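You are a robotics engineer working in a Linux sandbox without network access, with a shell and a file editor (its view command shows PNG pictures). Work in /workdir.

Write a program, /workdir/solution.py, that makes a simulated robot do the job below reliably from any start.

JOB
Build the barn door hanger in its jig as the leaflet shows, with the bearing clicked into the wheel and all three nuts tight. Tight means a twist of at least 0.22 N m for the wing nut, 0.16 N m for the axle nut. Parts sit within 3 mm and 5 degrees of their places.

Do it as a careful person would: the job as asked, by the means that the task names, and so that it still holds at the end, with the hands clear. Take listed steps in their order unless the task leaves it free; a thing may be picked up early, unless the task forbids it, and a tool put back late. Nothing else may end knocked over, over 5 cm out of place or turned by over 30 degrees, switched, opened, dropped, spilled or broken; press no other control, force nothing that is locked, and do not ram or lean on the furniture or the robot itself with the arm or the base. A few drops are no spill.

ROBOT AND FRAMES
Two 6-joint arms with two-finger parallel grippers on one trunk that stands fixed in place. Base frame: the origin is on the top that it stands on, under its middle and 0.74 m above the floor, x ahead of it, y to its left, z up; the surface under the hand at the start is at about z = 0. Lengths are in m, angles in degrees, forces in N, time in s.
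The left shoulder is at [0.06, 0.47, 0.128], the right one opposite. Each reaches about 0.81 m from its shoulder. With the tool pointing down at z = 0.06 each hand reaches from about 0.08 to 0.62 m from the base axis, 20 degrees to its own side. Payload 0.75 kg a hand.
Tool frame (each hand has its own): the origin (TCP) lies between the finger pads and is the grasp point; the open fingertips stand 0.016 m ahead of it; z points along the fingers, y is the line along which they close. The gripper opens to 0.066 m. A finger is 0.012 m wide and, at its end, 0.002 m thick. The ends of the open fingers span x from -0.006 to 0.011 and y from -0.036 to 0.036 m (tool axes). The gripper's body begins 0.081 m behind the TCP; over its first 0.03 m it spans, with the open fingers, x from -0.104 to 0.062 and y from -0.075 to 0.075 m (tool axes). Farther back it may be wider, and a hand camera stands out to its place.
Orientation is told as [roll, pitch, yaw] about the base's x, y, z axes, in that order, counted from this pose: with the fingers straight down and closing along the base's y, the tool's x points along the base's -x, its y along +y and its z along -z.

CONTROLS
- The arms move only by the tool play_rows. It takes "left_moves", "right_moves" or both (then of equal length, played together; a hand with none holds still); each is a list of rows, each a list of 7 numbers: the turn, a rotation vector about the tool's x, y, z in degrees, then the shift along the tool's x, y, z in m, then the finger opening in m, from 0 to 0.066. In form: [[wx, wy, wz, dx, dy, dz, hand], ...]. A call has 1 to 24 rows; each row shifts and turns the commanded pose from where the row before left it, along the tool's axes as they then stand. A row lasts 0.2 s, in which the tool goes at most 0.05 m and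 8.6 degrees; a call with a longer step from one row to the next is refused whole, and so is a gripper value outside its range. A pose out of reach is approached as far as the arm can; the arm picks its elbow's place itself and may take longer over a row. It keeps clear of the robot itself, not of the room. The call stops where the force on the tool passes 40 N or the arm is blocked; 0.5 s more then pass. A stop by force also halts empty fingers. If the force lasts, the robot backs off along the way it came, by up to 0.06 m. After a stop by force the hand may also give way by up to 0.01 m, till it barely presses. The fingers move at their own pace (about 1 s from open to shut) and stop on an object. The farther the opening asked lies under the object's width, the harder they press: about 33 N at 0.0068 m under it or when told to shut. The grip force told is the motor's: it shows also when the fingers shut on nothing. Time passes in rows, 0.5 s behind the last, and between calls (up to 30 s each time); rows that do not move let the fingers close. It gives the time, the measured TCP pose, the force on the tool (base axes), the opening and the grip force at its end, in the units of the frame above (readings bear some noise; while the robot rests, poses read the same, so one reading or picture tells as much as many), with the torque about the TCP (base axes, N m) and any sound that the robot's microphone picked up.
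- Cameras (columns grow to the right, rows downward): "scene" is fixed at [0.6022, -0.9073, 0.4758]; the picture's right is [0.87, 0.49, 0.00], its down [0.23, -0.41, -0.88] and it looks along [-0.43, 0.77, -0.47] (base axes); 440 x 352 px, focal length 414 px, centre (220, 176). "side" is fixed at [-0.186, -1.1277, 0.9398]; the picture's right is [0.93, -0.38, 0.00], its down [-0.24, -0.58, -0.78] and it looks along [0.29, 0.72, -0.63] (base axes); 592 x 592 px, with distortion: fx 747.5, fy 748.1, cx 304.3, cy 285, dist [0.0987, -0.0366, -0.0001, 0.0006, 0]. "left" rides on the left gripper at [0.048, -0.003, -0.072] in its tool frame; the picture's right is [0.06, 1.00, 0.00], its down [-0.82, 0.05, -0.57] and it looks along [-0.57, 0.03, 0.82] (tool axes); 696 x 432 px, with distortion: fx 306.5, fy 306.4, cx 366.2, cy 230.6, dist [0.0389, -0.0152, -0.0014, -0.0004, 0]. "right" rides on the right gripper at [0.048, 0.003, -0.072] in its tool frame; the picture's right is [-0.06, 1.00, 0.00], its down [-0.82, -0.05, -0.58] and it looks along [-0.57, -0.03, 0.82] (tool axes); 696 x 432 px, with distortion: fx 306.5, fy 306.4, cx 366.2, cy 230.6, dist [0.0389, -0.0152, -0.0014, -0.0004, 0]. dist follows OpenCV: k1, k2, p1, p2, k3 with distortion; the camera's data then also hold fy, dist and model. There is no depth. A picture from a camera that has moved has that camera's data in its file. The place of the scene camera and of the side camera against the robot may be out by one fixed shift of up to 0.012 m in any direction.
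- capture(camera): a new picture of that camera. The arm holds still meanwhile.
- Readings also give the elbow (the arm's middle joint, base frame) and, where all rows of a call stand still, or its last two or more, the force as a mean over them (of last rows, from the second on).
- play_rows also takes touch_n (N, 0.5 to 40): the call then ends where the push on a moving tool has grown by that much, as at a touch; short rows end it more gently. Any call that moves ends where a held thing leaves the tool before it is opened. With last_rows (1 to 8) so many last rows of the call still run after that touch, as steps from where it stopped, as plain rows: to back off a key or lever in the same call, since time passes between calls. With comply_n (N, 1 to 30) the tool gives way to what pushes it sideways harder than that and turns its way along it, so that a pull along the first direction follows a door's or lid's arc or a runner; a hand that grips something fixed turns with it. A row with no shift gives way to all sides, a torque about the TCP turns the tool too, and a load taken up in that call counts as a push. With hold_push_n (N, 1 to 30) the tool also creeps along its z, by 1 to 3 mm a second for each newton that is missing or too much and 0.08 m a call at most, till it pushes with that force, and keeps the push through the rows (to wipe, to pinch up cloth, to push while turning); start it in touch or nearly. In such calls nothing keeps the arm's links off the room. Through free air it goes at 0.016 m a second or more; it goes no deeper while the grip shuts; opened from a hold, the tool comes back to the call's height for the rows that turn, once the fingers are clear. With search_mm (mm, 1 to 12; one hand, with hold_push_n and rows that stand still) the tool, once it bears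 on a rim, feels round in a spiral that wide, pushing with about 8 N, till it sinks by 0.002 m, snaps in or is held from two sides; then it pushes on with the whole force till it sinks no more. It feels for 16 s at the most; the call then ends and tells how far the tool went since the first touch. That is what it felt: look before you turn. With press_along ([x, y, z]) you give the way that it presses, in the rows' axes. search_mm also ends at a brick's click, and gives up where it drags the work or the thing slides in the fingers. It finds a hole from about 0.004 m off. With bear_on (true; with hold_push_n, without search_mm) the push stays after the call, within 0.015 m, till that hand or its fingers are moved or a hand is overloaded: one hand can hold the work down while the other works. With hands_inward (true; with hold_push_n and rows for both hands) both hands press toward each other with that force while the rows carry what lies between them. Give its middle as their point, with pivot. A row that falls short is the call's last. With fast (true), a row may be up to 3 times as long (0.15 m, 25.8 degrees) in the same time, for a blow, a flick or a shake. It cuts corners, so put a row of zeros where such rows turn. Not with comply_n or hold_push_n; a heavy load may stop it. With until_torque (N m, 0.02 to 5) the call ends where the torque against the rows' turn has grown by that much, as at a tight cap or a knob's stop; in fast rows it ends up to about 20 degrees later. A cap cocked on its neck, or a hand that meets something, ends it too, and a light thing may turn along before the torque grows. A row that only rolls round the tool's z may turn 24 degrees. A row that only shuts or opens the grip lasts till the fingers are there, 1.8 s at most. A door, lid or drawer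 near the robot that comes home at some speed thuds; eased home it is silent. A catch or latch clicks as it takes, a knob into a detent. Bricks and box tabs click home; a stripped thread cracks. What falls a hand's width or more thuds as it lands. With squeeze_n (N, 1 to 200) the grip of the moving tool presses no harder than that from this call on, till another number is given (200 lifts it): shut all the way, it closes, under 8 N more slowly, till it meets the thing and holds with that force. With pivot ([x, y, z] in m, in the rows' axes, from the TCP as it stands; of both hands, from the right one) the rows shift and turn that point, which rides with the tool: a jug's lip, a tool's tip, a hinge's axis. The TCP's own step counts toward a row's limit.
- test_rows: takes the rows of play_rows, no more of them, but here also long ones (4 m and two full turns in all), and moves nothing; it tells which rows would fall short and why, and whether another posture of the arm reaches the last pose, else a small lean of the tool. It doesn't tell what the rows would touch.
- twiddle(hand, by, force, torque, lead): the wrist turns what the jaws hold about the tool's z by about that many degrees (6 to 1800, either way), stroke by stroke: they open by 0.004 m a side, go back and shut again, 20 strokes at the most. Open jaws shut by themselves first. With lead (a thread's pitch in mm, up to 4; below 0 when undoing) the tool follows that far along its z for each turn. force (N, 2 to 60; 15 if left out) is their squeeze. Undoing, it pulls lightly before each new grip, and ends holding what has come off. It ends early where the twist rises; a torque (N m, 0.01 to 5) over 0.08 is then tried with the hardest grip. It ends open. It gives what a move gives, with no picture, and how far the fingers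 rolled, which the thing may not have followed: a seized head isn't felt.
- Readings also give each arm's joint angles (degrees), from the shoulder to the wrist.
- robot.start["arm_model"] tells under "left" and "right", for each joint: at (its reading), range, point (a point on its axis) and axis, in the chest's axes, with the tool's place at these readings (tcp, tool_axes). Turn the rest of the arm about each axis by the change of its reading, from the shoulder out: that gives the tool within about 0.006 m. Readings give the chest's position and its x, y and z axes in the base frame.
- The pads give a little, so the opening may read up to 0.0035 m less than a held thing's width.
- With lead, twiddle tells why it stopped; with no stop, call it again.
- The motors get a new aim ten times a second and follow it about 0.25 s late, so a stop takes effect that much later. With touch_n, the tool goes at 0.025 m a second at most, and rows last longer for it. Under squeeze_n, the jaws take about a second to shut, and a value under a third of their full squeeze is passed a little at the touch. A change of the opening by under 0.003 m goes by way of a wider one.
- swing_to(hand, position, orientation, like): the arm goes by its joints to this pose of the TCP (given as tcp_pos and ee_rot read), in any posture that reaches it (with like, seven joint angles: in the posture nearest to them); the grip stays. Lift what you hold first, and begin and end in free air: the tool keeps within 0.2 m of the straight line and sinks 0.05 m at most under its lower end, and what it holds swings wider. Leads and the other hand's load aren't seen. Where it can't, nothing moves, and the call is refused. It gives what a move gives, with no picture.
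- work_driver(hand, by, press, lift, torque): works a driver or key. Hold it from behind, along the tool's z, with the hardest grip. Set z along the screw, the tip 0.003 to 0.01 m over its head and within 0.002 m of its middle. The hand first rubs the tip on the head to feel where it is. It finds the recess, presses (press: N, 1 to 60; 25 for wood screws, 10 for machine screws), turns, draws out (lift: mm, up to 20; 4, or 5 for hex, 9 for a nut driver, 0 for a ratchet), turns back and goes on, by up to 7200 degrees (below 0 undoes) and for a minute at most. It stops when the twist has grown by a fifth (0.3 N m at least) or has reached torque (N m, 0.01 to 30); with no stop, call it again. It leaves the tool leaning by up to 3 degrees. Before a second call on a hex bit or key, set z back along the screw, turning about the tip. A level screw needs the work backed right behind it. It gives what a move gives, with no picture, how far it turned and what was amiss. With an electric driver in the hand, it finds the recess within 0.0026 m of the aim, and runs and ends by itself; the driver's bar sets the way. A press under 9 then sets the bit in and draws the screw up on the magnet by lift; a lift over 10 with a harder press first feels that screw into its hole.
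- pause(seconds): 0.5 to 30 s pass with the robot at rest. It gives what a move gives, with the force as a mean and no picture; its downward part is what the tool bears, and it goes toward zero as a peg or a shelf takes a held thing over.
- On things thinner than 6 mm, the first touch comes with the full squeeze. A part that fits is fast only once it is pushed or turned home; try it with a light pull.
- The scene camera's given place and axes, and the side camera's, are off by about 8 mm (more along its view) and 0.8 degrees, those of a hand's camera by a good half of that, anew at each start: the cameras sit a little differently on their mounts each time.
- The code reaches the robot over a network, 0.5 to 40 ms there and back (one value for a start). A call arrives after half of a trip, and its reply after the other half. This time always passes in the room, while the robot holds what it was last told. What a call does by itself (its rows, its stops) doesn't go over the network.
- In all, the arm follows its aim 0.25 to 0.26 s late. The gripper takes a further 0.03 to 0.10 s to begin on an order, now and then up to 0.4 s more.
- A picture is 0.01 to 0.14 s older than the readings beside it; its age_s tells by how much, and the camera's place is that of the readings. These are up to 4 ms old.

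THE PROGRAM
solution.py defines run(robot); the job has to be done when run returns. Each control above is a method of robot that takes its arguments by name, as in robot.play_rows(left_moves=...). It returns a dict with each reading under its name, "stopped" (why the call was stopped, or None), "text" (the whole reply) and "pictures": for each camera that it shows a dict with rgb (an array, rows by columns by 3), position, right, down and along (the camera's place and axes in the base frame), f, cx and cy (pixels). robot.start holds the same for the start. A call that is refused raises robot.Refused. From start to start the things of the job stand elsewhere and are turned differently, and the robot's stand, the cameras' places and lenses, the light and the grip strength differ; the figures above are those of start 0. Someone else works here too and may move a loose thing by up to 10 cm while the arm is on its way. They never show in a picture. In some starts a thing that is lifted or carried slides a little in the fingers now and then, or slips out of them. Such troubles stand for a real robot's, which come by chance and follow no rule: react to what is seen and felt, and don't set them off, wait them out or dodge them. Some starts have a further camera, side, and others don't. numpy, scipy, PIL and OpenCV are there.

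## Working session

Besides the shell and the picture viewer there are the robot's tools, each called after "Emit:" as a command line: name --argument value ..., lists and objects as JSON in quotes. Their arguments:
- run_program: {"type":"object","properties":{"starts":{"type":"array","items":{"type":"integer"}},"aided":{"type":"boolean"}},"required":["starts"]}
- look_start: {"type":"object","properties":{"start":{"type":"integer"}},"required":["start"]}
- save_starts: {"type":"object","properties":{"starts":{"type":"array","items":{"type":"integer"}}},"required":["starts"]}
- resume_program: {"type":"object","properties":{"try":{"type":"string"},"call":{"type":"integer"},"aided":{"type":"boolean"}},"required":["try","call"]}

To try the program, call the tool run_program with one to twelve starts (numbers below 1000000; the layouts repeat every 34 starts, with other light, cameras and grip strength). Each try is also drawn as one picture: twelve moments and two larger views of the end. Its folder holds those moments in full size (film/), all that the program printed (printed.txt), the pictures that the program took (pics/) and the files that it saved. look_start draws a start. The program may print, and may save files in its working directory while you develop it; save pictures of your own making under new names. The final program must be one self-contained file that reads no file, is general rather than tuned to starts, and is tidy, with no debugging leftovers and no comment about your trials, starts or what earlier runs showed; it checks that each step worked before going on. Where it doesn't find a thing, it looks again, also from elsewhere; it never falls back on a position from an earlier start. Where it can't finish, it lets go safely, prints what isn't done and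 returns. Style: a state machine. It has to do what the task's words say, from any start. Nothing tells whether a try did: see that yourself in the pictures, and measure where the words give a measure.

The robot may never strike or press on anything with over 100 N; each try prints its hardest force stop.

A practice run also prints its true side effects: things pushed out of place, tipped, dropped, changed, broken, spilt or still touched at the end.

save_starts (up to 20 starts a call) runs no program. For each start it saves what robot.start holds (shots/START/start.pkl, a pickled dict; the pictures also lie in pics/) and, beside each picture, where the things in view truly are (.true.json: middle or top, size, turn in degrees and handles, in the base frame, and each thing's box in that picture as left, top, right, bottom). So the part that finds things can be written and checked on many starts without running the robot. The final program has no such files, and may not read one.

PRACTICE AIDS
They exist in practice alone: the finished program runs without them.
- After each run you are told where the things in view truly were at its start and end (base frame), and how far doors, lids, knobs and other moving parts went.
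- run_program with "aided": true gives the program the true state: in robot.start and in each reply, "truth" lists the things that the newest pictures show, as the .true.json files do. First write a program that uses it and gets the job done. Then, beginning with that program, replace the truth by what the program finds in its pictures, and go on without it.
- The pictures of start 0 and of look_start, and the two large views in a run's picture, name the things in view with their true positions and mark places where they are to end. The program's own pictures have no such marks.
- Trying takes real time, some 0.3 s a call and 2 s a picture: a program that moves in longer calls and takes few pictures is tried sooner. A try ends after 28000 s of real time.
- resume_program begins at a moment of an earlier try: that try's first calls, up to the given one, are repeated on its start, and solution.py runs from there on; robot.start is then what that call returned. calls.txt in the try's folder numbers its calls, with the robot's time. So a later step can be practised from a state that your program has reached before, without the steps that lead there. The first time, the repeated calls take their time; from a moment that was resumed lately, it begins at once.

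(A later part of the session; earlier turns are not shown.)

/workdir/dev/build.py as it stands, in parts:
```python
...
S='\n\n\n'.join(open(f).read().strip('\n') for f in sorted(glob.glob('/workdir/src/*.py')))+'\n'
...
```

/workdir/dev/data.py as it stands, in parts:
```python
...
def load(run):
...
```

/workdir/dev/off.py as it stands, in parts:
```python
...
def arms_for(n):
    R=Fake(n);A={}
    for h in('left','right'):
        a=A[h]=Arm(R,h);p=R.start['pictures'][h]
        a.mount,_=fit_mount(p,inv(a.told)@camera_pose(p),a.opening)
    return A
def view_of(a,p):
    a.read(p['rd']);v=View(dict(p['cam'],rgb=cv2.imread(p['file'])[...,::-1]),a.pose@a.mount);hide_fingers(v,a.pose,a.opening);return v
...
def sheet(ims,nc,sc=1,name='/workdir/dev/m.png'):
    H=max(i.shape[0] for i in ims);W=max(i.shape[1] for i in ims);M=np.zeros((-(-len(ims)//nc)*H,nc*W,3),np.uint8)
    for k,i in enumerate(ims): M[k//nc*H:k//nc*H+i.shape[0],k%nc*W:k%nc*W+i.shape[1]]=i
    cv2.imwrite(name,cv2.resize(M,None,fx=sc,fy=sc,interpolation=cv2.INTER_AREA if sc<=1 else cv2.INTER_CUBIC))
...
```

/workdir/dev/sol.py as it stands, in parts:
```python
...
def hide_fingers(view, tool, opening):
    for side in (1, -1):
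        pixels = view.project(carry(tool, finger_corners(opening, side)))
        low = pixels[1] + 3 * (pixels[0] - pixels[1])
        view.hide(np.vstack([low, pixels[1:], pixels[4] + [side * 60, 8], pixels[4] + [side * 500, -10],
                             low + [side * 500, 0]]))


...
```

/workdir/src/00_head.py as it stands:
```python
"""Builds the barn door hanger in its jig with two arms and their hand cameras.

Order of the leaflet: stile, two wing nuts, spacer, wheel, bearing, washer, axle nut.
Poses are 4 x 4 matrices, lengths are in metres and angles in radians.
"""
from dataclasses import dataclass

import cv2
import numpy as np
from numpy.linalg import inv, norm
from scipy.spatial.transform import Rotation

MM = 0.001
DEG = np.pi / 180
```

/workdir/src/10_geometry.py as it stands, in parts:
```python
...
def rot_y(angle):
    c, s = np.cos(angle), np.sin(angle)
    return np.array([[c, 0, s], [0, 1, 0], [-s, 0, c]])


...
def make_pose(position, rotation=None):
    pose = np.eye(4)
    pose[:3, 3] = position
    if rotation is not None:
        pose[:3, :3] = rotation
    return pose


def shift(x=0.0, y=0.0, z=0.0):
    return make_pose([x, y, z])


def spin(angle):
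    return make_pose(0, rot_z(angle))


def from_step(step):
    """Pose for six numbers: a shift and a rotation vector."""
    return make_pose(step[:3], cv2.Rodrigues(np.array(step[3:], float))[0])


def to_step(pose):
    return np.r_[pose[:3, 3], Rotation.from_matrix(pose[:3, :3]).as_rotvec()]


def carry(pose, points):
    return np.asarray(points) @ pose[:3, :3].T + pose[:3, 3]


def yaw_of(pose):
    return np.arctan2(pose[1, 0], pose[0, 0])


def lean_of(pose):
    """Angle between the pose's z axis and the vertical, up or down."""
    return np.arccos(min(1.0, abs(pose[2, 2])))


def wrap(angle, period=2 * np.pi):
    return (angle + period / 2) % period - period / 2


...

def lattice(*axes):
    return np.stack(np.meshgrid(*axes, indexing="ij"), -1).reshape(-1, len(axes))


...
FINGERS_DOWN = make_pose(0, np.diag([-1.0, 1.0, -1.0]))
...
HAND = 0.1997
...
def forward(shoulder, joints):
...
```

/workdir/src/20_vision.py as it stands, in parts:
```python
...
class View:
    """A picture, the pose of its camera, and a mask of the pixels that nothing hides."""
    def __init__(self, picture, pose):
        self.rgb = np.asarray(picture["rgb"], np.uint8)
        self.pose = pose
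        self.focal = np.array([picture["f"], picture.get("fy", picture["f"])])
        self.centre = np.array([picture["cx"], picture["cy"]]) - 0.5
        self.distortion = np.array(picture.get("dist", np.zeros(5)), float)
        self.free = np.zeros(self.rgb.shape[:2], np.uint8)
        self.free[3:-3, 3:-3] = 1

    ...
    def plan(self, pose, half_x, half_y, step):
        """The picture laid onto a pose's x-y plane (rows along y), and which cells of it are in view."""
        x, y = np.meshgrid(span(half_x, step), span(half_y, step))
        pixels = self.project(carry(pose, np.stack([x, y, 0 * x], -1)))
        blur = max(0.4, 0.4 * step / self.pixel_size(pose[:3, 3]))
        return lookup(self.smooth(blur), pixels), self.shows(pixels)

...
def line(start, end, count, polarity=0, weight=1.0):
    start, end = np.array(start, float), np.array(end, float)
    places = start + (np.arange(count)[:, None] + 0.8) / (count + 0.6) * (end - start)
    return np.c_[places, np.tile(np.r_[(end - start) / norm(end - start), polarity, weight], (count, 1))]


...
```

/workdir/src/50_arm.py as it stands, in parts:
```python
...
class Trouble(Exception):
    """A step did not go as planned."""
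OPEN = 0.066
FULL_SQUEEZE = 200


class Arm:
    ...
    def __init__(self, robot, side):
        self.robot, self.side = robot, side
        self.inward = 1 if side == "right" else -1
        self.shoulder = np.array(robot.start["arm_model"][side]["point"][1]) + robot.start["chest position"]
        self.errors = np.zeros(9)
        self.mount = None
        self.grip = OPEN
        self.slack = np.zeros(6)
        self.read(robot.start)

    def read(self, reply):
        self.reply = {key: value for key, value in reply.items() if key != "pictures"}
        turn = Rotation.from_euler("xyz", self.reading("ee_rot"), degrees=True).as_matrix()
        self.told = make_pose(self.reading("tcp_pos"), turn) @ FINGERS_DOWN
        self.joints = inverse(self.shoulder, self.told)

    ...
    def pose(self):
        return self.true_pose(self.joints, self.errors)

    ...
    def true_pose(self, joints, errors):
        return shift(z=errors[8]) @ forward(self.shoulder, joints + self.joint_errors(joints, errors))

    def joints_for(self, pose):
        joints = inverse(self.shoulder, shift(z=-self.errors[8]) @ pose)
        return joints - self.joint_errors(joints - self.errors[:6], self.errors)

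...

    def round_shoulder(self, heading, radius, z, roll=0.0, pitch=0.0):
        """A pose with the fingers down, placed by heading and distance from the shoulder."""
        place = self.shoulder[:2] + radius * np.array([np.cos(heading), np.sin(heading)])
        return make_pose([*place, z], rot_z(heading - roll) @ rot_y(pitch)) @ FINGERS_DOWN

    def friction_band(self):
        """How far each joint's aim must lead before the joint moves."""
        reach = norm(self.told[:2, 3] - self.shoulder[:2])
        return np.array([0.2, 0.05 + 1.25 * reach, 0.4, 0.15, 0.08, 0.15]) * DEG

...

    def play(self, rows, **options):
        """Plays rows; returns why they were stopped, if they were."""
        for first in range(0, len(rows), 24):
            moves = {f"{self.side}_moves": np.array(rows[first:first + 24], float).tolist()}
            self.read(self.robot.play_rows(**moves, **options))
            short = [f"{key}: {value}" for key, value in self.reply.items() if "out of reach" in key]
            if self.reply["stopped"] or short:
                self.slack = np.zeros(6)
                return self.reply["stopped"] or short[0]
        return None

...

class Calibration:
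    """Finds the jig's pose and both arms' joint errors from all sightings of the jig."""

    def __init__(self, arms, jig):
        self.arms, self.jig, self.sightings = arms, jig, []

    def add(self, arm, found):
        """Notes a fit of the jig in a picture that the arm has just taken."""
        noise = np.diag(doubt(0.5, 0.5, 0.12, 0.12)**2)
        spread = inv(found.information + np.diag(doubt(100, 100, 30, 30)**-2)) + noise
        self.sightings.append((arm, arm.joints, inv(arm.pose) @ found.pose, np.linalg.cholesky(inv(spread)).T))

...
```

View /workdir/dev/m.png

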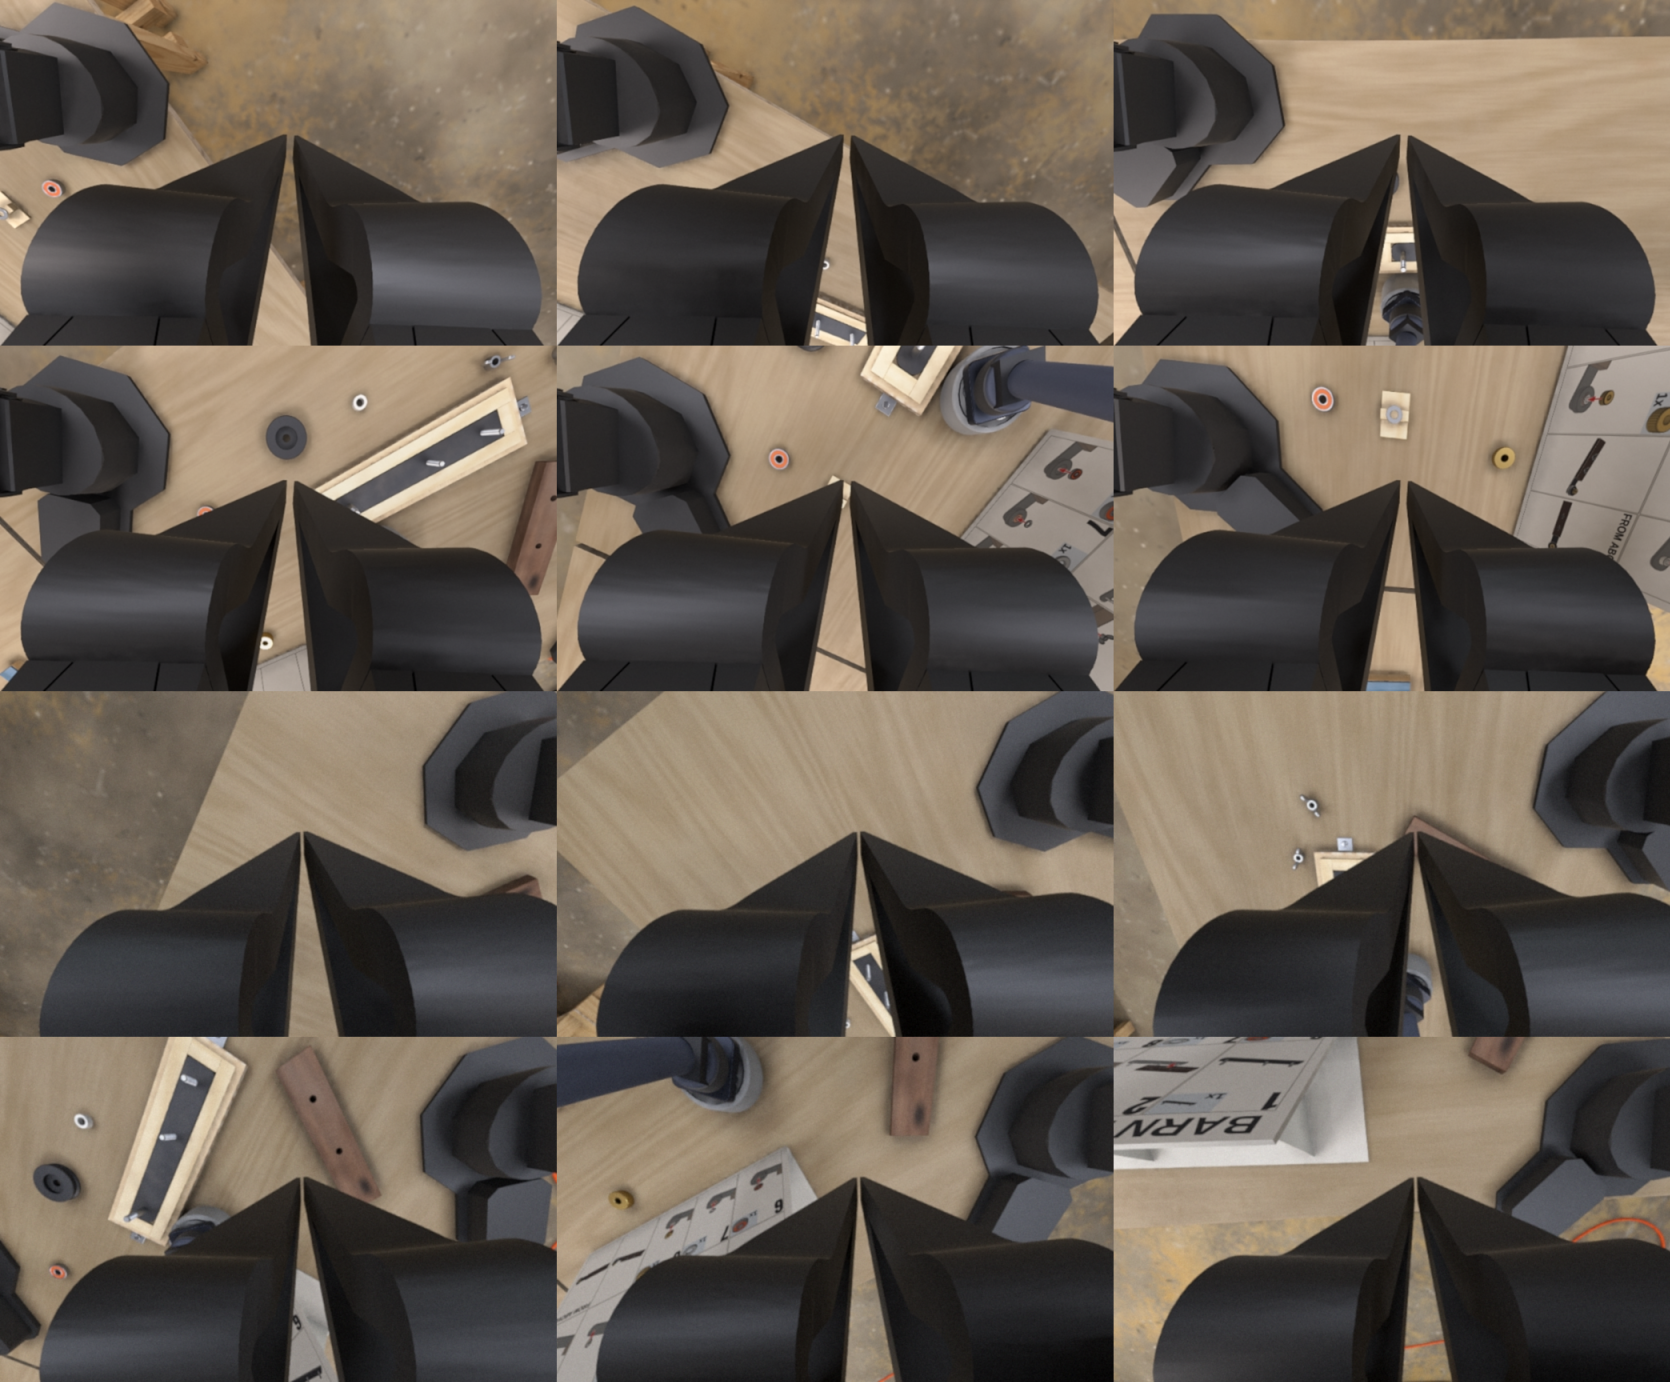

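View /workdir/dev/m1.png

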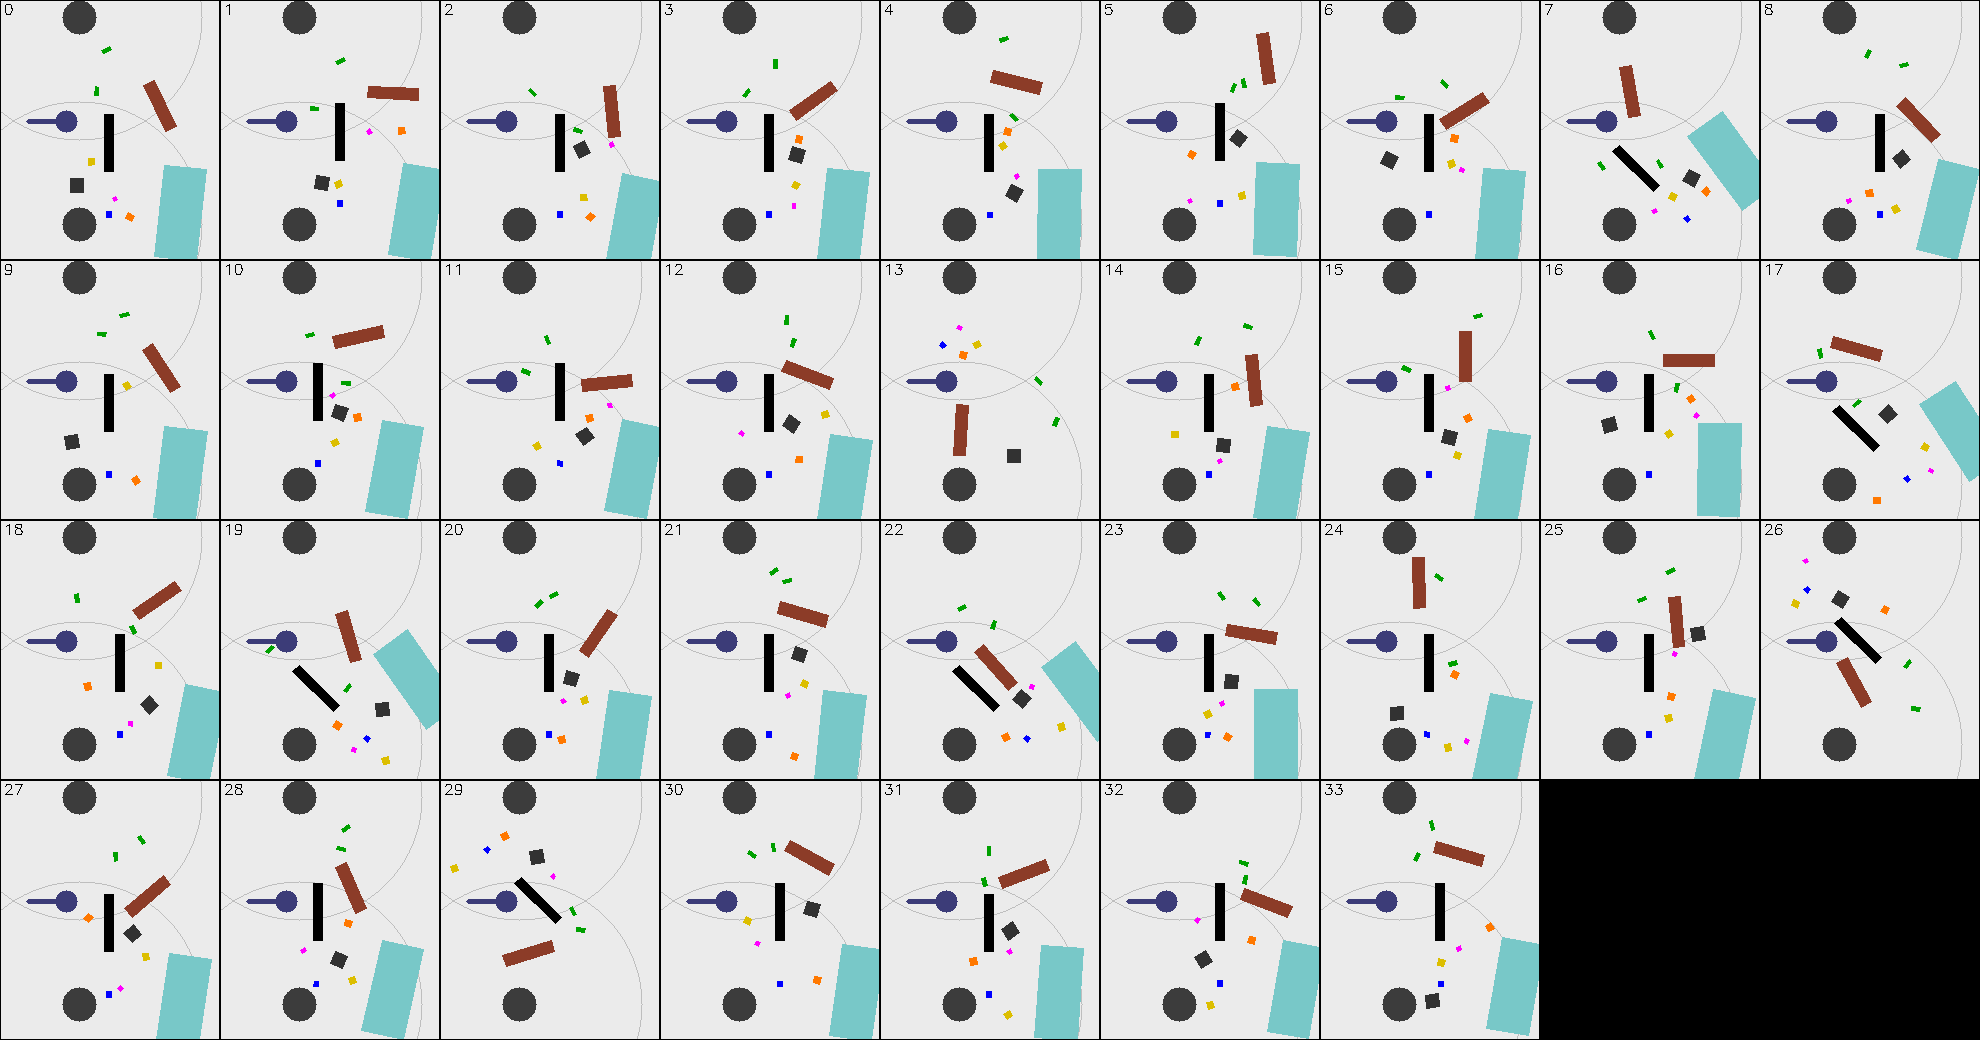

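```bash
cd /workdir && sed -n 1,45p runs/017_start34/log.txt | cut -c1-190; echo ....; sed -n 1,32p runs/018_start0/log.txt | cut -c1-190; echo ...; grep -n "until_torque" runs/019_start34/log.txt | cut -c1-260 | tail -4
```

```text
96 92s l nudge<enter 1 | 195.1 -0.2 63.5 | 1.6 -0.9 -75.3 |F -2 7 1 |T -0.07 |g 15.5 21  
96 # down [ 0.23  0.39 -4.64] 0.9
97 93s l nudge<enter 1 | 194.9 -0.2 62.4 | 1.6 -1.1 -75.3 |F 1 -4 2 |T -0.07 |g 15.5 21  
97 # down [ 0.06  0.33 -5.75] 2.2
98 93s l nudge<enter 1 | 194.9 -0.3 61.4 | 1.6 -1.1 -75.2 |F 2 -4 7 |T -0.07 |g 15.5 21  
98 # down [ 0.07  0.24 -6.75] 6.7
99 94s l nudge<enter 1 | 195.0 -0.6 60.9 | 1.6 -1.2 -75.2 |F 1 -3 10 |T -0.06 |g 15.5 22  
99 # down [ 0.18 -0.09 -7.25] 10.1
100 95s l look 1 | 195.0 -0.6 60.9 | 1.6 -1.3 -75.2 |F 3 -4 10 |T -0.01 |g 15.5 21  
101 # TRUE wing nut [0.195, 0.005, 0.053] [0.043, 0.063] yaw -76 tilt 0
101 # TRUE wing nut [0.139, 0.135, 0.01] [0.0, 0.02] yaw -94 tilt 0
102 96s l  4 | 195.3 0.7 59.9 | 0.9 -3.2 -21.6 |F 6 1 8 |T -2.76 |g 23.6 22  
102 # [-0.05  0.44 -8.43]
103 97s l  4 | 196.0 -1.1 60.1 | 0.8 -4.2 -19.0 |F 1 -2 0 |T -0.42 |g 27.0 21  {'stopped': 'stopped in row 3 (left hand): the arm was blocked; the commanded pose is now the measured one'}
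103 # [ 0.94 -1.43 -8.35]
104 98s l  4 | 193.6 -0.4 60.5 | 3.2 -1.3 -78.1 |F -2 6 -2 |T 0.05 |g 14.8 21  
104 # [-0.65  0.35 -7.83]
105 100s l  4 | 193.2 -0.3 60.3 | 2.6 2.1 -138.0 |F 1 -2 3 |T 0.14 |g 14.6 21  
105 # [ 0.45  0.1  -7.97]
106 101s l  4 | 193.1 0.4 60.1 | -0.8 3.2 162.2 |F -0 -0 3 |T 0.17 |g 14.6 21  
106 # [ 0.78 -0.61 -8.15]
107 102s l  4 | 193.9 1.0 60.1 | -3.2 1.2 108.7 |F 1 -6 5 |T 0.16 |g 14.6 21  {'left hand out of reach, approached as far as the arm can': 'row 4 (row 4: joint 6 at its end (1 is at the shou
107 # [ 0.71 -1.06 -8.18]
108 103s l look 1 | 193.9 1.0 60.1 | -3.2 1.2 108.6 |F 1 -5 6 |T 0.15 |g 14.6 21  
109 # TRUE wing nut [0.195, 0.004, 0.053] [0.043, 0.063] yaw 87 tilt 0
109 # TRUE wing nut [0.139, 0.135, 0.01] [0.0, 0.02] yaw -94 tilt 0
110 105s l set_grip 2 | 195.2 -1.1 59.9 | -3.4 1.9 108.3 |F 1 -3 0 |T 0.12 |g 49.5 0 {'squeeze_n': 200} 
111 105s l look 1 | 195.2 -1.0 59.8 | -3.4 1.9 108.3 |F 1 -3 -1 |T 0.11 |g 49.5 0  
112 # TRUE wing nut [0.196, 0.004, 0.053] [0.043, 0.063] yaw 87 tilt 0
112 # TRUE wing nut [0.139, 0.135, 0.01] [0.0, 0.02] yaw -94 tilt 0
112 # CHECKPOINT x
113 108s l  8 | 195.0 -0.1 60.1 | 3.5 -1.6 -72.7 |F 2 -6 1 |T -0.06 |g 49.5 0  
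114 109s l set_grip 2 | 194.4 -0.7 60.0 | 3.4 -1.8 -72.2 |F 0 -0 -1 |T 0.02 |g 14.6 21 {'squeeze_n': 200} 
115 110s l  4 | 193.7 -0.3 59.5 | 1.6 3.4 -161.6 |F -0 1 1 |T 0.13 |g 14.6 21  
115 # [ 1.45 -0.37 -8.79]
116 112s l  4 | 193.9 0.4 59.5 | -3.5 1.5 108.5 |F -0 4 1 |T 0.07 |g 14.6 21  
116 # [ 0.84 -1.69 -8.81]
117 113s l set_grip 2 | 194.4 0.2 59.5 | -3.6 1.5 108.0 |F -1 2 1 |T 0.10 |g 50.6 0 {'squeeze_n': 200} 
118 114s l look 1 | 194.4 0.1 59.5 | -3.6 1.5 108.0 |F -1 2 0 |T 0.10 |g 50.6 0  
119 # TRUE wing nut [0.195, 0.004, 0.052] [0.042, 0.062] yaw -93 tilt 0
119 # TRUE wing nut [0.139, 0.135, 0.01] [0.0, 0.02] yaw -94 tilt 0
120 116s l  8 | 194.1 0.2 59.5 | 3.5 -1.4 -73.0 |F -1 3 1 |T -0.12 |g 50.6 0  
121 118s l set_grip 2 | 194.3 -0.1 59.5 | 3.4 -1.6 -72.2 |F -1 -0 1 |T 0.11 |g 14.6 21 {'squeeze_n': 200} 
122 119s l  4 | 194.1 0.0 59.3 | 1.6 3.3 -161.2 |F -0 2 -0 |T 0.18 |g 14.4 21  
122 # [ 1.82 -0.07 -8.98]
....
275 263s r nudge<enter 1 | 200.0 -212.4 72.1 | -2.8 1.7 63.4 |F 2 5 10 |T -0.02 |g 28.9 33  
275 # down [ 0.08  0.9  -5.7 ] 9.6
276 265s r  8 | 199.9 -211.7 71.2 | 0.2 -3.0 -56.2 |F 2 6 3 |T 0.11 |g 28.9 33  
277 266s r set_grip 2 | 199.8 -214.3 70.5 | -0.1 -3.6 -56.5 |F 2 1 2 |T 0.07 |g 37.8 0 {'squeeze_n': 200} 
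278 270s r  16 | 199.7 -215.9 68.8 | 3.3 1.5 -176.7 |F 0 4 2 |T -0.13 |g 37.8 0  
279 272s r set_grip 2 | 199.1 -212.2 68.9 | 2.4 1.6 -176.6 |F 0 4 -1 |T -0.03 |g 27.7 34 {'squeeze_n': 200} 
280 278s r  16 | 199.5 -212.7 68.6 | 0.0 -3.2 -55.5 |F 0 2 -0 |T 0.17 |g 27.7 33 {'until_torque': 0.15} 
281 279s r  2 | 199.7 -212.9 68.1 | -0.1 -3.1 -55.9 |F -0 4 3 |T 0.08 |g 27.7 34  
281 # 54.99 120.9
282 280s r set_grip 2 | 199.8 -215.0 67.7 | -0.4 -3.6 -56.5 |F 1 -0 3 |T 0.08 |g 37.8 0 {'squeeze_n': 200} 
283 284s r  16 | 200.0 -215.8 66.4 | 3.3 1.5 -177.2 |F 1 4 1 |T -0.04 |g 37.8 0  
284 285s r set_grip 2 | 199.4 -212.1 66.3 | 2.5 1.6 -176.8 |F 2 6 -0 |T -0.11 |g 28.9 33 {'squeeze_n': 200} 
285 291s r  16 | 198.8 -212.1 66.0 | 0.0 -3.0 -56.0 |F -1 1 -1 |T 0.11 |g 28.9 33 {'until_torque': 0.15} 
286 292s r  2 | 198.8 -212.2 66.0 | 0.0 -3.0 -56.4 |F 0 2 -0 |T 0.08 |g 28.9 33  
286 # 52.9 121.5
287 293s r set_grip 2 | 199.0 -213.9 65.9 | -0.2 -3.5 -56.4 |F 0 2 3 |T 0.07 |g 37.8 0 {'squeeze_n': 200} 
288 296s r  16 | 199.4 -216.1 65.0 | 3.5 1.4 -177.2 |F 1 2 1 |T -0.17 |g 38.2 1  
289 298s r set_grip 2 | 197.4 -212.1 64.9 | 2.6 1.4 -176.7 |F -1 4 0 |T -0.09 |g 28.1 33 {'squeeze_n': 200} 
290 304s r  16 | 199.9 -213.4 64.5 | -0.1 -3.3 -56.0 |F 3 6 0 |T 0.18 |g 27.7 33 {'until_torque': 0.15} 
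291 305s r  2 | 199.9 -213.4 64.4 | -0.1 -3.3 -56.1 |F 3 6 3 |T 0.09 |g 27.7 33  
291 # 51.25 121.3
292 306s r set_grip 2 | 199.7 -215.0 64.1 | -0.4 -3.4 -56.1 |F -0 1 2 |T 0.11 |g 37.8 0 {'squeeze_n': 200} 
293 310s r  16 | 200.0 -215.8 63.5 | 3.1 1.5 -177.3 |F -0 0 2 |T -0.06 |g 37.8 0  
294 311s r set_grip 2 | 198.8 -212.2 63.5 | 2.6 1.7 -176.5 |F 0 4 -0 |T 0.01 |g 28.9 33 {'squeeze_n': 200} 
295 317s r  16 | 199.2 -212.6 63.0 | 0.0 -3.0 -56.2 |F 1 5 -0 |T 0.09 |g 28.9 33 {'until_torque': 0.15} 
296 318s r  2 | 199.3 -212.6 63.0 | 0.1 -3.1 -56.6 |F 0 3 2 |T 0.07 |g 28.9 33  
296 # 49.88 121.8
297 319s r set_grip 2 | 199.4 -214.3 62.7 | -0.1 -3.5 -56.4 |F 1 2 3 |T -0.04 |g 37.8 0 {'squeeze_n': 200} 
298 322s r  16 | 199.0 -215.4 61.4 | 3.1 1.5 -177.0 |F 1 3 3 |T -0.08 |g 37.8 0  
299 324s r set_grip 2 | 198.6 -212.3 61.3 | 2.5 1.7 -176.6 |F -0 2 0 |T 0.06 |g 27.7 33 {'squeeze_n': 200} 
300 330s r  16 | 199.0 -212.6 61.1 | 0.0 -3.1 -56.3 |F 1 2 1 |T 0.10 |g 27.7 33 {'until_torque': 0.15} 
301 331s r  2 | 199.1 -212.6 61.0 | 0.0 -3.1 -56.4 |F 0 3 3 |T 0.04 |g 27.7 33  
...
40:160 196s l  12 | 194.0 0.4 52.8 | -3.4 1.5 108.2 |F -0 -1 5 |T 0.14 |g 14.6 21 {'until_torque': 0.15} 
46:165 206s l  12 | 194.0 0.8 52.0 | -3.4 1.4 108.2 |F -1 -2 6 |T 0.13 |g 14.6 21 {'until_torque': 0.15} 
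52:170 218s l  12 | 193.8 1.0 52.2 | -3.4 1.3 108.7 |F -1 4 5 |T 0.20 |g 14.8 21 {'until_torque': 0.15} 
58:175 226s l  12 | 192.5 -1.6 52.3 | 3.3 1.6 -129.7 |F -1 4 -2 |T -0.08 |g 15.1 21 {'until_torque': 0.15} {'stopped': 'stopped in row 5 (left hand): the torque grew by the amount asked; the commanded pose is now the measured one'}
```

```bash
cd /workdir && python3 - <<'E'
import re
s=open('src/00_head.py').read()
s=s.replace('from dataclasses import dataclass\n','from dataclasses import dataclass\nfrom enum import Enum, auto\nfrom itertools import product\n')
open('src/00_head.py','w').write(s)

s=open('src/10_geometry.py').read()
s=s.replace('''def from_step(step):''','''def pitch(angle):
    return make_pose(0, rot_y(angle))


def from_step(step):''')
s=s.replace('''def lattice(*axes):''','''def gap_to_box(pose, half, points):
    """Level distance of points from a rectangle round a pose; negative inside it."""
    beyond = abs(carry(inv(pose), points)[..., :2]) - half
    return norm(np.maximum(beyond, 0), axis=-1) + np.minimum(beyond.max(-1), 0)


def gap_to_rod(start, end, points):
    along = np.subtract(end, start)
    share = np.clip((points - start) @ along / (along @ along), 0, 1)
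    return norm(points - start - share[..., None] * along, axis=-1)


def lattice(*axes):''')
s=s.replace('''def wrap(angle''','''def levelled(pose, z):
    """The pose stood upright at a given height."""
    return shift(*pose[:2, 3], z) @ spin(yaw_of(pose))


def wrap(angle''')
open('src/10_geometry.py','w').write(s)

s=open('src/50_arm.py').read()
a=s.index('    def round_shoulder');b=s.index('    def friction_band')
s=s[:a]+'''    def stretch(self, pose):
        """Distance of the wrist from the shoulder."""
        return norm(pose[:3, 3] - pose[:3, 2] * HAND - self.shoulder)

    def heading(self, pose):
        offset = pose[:2, 3] - self.shoulder[:2]
        return np.arctan2(offset[1], offset[0])

    def polar(self, pose):
        """A tool pose as heading and radius about the shoulder, height, roll, and lean about two axes."""
        local = spin(-self.heading(pose)) @ shift(*-self.shoulder[:2]) @ pose @ FINGERS_DOWN
        lean = np.cross([0, 0, 1], local[:3, 2]) / np.sinc(lean_of(local) / np.pi)
        roll = -yaw_of(from_step([0, 0, 0, *-lean]) @ local)
        return np.array([self.heading(pose), local[0, 3], local[2, 3], roll, *lean[:2]])

    def from_polar(self, heading, radius, z, roll=0.0, lean_x=0.0, lean_y=0.0):
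        return (shift(*self.shoulder[:2]) @ spin(heading) @ from_step([radius, 0, z, lean_x, lean_y, 0])
                @ spin(-roll) @ FINGERS_DOWN)

'''+s[b:]
a=s.index('    def play(self');b=s.index('class Calibration')
s=s[:a]+'''    def allows(self, poses):
        """Asks the robot whether the arm gets through these poses without meeting the robot itself."""
        some = [poses[i] for i in np.unique(np.linspace(0, len(poses) - 1, 22).round().astype(int))]
        told = [self.told] + [forward(self.shoulder, self.joints_for(pose)) for pose in some]
        steps = [to_step(inv(before) @ after) for before, after in zip(told, told[1:])]
        rows = np.array([[*(step[3:] / DEG), *step[:3], self.grip] for step in steps]).tolist()
        return "every row is in reach" in self.robot.test_rows(**{f"{self.side}_moves": rows})["text"]

    def play(self, rows, **options):
        """Plays rows; returns why they were stopped, if they were."""
        for first in range(0, len(rows), 24):
            moves = {f"{self.side}_moves": np.array(rows[first:first + 24], float).tolist()}
            self.read(self.robot.play_rows(**moves, **options))
            self.heard += str(self.reply.get("heard") or "")
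            if self.reply["stopped"]:
                self.slack = np.zeros(6)
                return self.reply["stopped"]
        return None

    def play_through(self, rows, **options):
        stopped = self.play(rows, **options)
        if stopped:
            raise Trouble(stopped)

    def shift_row(self, change=(0, 0, 0)):
        """A row that shifts the aim by a vector given in the base's axes."""
        return [0, 0, 0, *(self.pose[:3, :3].T @ change), self.grip]

    def follow(self, poses, pace=0.04):
        """Moves through a list of poses, taking up the friction's slack at the outset."""
        way = [self.joints] + [self.joints_for(pose) for pose in poses]
        band, first = self.friction_band(), way[1] - way[0]
        lead = np.where(abs(first) > 0.04 * DEG, np.sign(first) * band - self.slack, 0)
        aims = [self.told]
        for before, after in zip(way, way[1:]):
            step = to_step(inv(forward(self.shoulder, before)) @ forward(self.shoulder, after))
            turn = max(norm(step[3:]), abs(after - before).max() / 2)
            count = int(max(norm(step[:3]) / pace, turn / (7.8 * DEG))) + 1
            aims += [forward(self.shoulder, joints + lead) for joints in np.linspace(before, after, count + 1)[1:]]
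        self.play_through(self.rows(aims))
        band, last = self.friction_band(), self.joints - way[-2]
        rest = np.clip(self.slack + lead + way[-1] - self.joints, -band, band)
        self.slack = np.where(abs(last) > 0.15 * DEG, np.sign(last) * band, rest)

    def move(self, pose, pace=0.03):
        """Moves the tool in a straight line."""
        start = self.pose
        step = to_step(inv(start) @ pose)
        count = int(max(norm(step[:3]) / 0.03, norm(step[3:]) / (15 * DEG))) + 1
        self.follow([start @ from_step(step * k / count) for k in range(1, count + 1)], pace)

    def rise(self, height, pace=0.02):
        if height > 1 * MM:
            self.move(shift(z=height) @ self.pose, pace)

    def nudge(self, change):
        """Shifts the tool a little without turning its aim, allowing for the slack of each joint."""
        start, band = self.joints, self.friction_band()
        slope = np.array([to_step(inv(self.told) @ forward(self.shoulder, start + d))
                          for d in np.eye(6) * 1e-6]).T / 1e-6
        per_shift = inv(slope)[:, :3]
        wanted = self.pose[:3, :3].T @ change
        aim = wanted.copy()
        for _ in range(40):
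            lead = self.slack + per_shift @ aim
            aim += 0.5 * (wanted - slope[:3] @ (lead - np.clip(lead, -band, band)))
        aim = wanted + np.clip(aim - wanted, -14 * MM, 14 * MM)
        self.play_through([[0, 0, 0, *aim, self.grip]])
        self.slack = np.clip(self.slack + per_shift @ aim - (self.joints - start), -band, band)

    def sink(self, place, stride=8 * MM, load=5, steer=2 * MM):
        """Goes on down to a place in ever smaller steps, steering sideways; False if something bears it first."""
        free = self.push
        for count in range(40):
            miss = place - self.pose[:3, 3]
            if miss[2] > -0.6 * MM:
                return True
            drop = np.clip(-0.5 * miss[2], 1.2 * MM, stride)
            self.nudge(np.r_[np.clip(0.75 * miss[:2], -steer, steer), -drop])
            if count < 2 and (place - self.pose[:3, 3] - miss)[2] > 0.75 * drop:
                free = max(free, self.push)
            if self.push > max(free, 3) + load:
                return False
        return False

    def ease(self, distance=2.5 * MM):
        """Takes the push off by raising the aim; the joints' friction keeps the tool where it is."""
        self.play_through([self.shift_row([0, 0, distance])])

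    def set_grip(self, opening):
        self.grip = float(np.clip(opening, 0, OPEN))
        self.play([self.shift_row()] * 2)

    def holds(self, kind):
        return self.grip == 0 and -4 * MM < self.opening - kind.width < 3 * MM

    def look(self):
        """A picture of this hand's camera, taken at rest, with the fingers masked."""
        self.play([self.shift_row()])
        picture = self.robot.capture(camera=self.side)["pictures"][self.side]
        view = View(picture, self.pose @ self.mount)
        view.arm, view.joints = self, self.joints
        hide_fingers(view, self.pose, self.opening)
        return view

    def correct(self, view):
        """Gives an earlier picture the camera pose that the newest calibration makes of it."""
        view.pose = self.true_pose(view.joints, self.errors) @ self.mount


'''+s[b:]
s=s.replace("FULL_SQUEEZE = 200\n","").replace("        self.slack = np.zeros(6)\n        self.read(robot.start)","        self.slack = np.zeros(6)\n        self.heard = \"\"\n        self.bench = None\n        self.read(robot.start)")
s=s.replace('''    def add(self, arm, found):
        """Notes a fit of the jig in a picture that the arm has just taken."""''','''    def add(self, view, found):
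        """Notes a fit of the jig in a picture."""''')
s=s.replace("        self.sightings.append((arm, arm.joints, inv(arm.pose) @ found.pose, np.linalg.cholesky(inv(spread)).T))","        seen = view.arm.mount @ inv(view.pose) @ found.pose\n        self.sightings.append((view.arm, view.joints, seen, np.linalg.cholesky(inv(spread)).T))")
open('src/50_arm.py','w').write(s)
s=open('src/20_vision.py').read()
s=s.replace("        self.pose = pose\n        self.focal","        self.pose = pose\n        self.arm = self.joints = None\n        self.focal")
open('src/20_vision.py','w').write(s)
E
cat > dev/t1.py <<'E'
from off import *
# bench colour + tints of the mosaics
def tints(c,bench):
    l=np.log(c+4)-np.log(bench+4)
    return np.stack([l.mean(-1),l[...,0]-l[...,1],l[...,2]-l[...,1]],-1)
ims=[]
for run in ('008_start33','008_start29','008_start19','007_start1'):
    n=int(run.split('start')[1]);A=arms_for(n);P,L=data.load(run)
    V=[(p['h'],view_of(A[p['h']],p)) for p in P if p['tag']=='survey']
    for h in A:
        a=A[h];S=[]
        for hh,v in V:
            if hh==h:
                c,s=v.plan(shift(.25,-a.inward*.25),.15,.2,.005);S.append(c[s])
        b=np.median(np.vstack(S),0);print(run,h,b)
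        M=np.zeros((261,221,3),np.uint8);B=np.zeros((261,221,3),np.uint8)
        for hh,v in V:
            if hh==h:
                c,s=v.plan(shift(.2,0),.55,.65,.005);M[s]=c[s][:,::-1];t=tints(c,b)
                ok=(abs(t[...,0])<.4)&(abs(t[...,1])<.06)&(abs(t[...,2])<.09)
                B[s&(B[...,0]==0)]=(0,0,160);B[s&ok]=255
        ims+=[M[::-1],B[::-1]]
sheet(ims,8,1.1)
E
cd dev && python3 t1.py
```

```text
008_start33 left [154.54 138.49 111.59]
008_start33 right [254.53 254.51 235.12]
008_start29 left [179.19 155.36 127.85]
008_start29 right [158.38 140.84 117.09]
008_start19 left [192.22 169.68 142.52]
008_start19 right [168.93 145.1  118.12]
007_start1 left [157.15 140.2  118.47]
007_start1 right [164.99 146.31 122.23]
```

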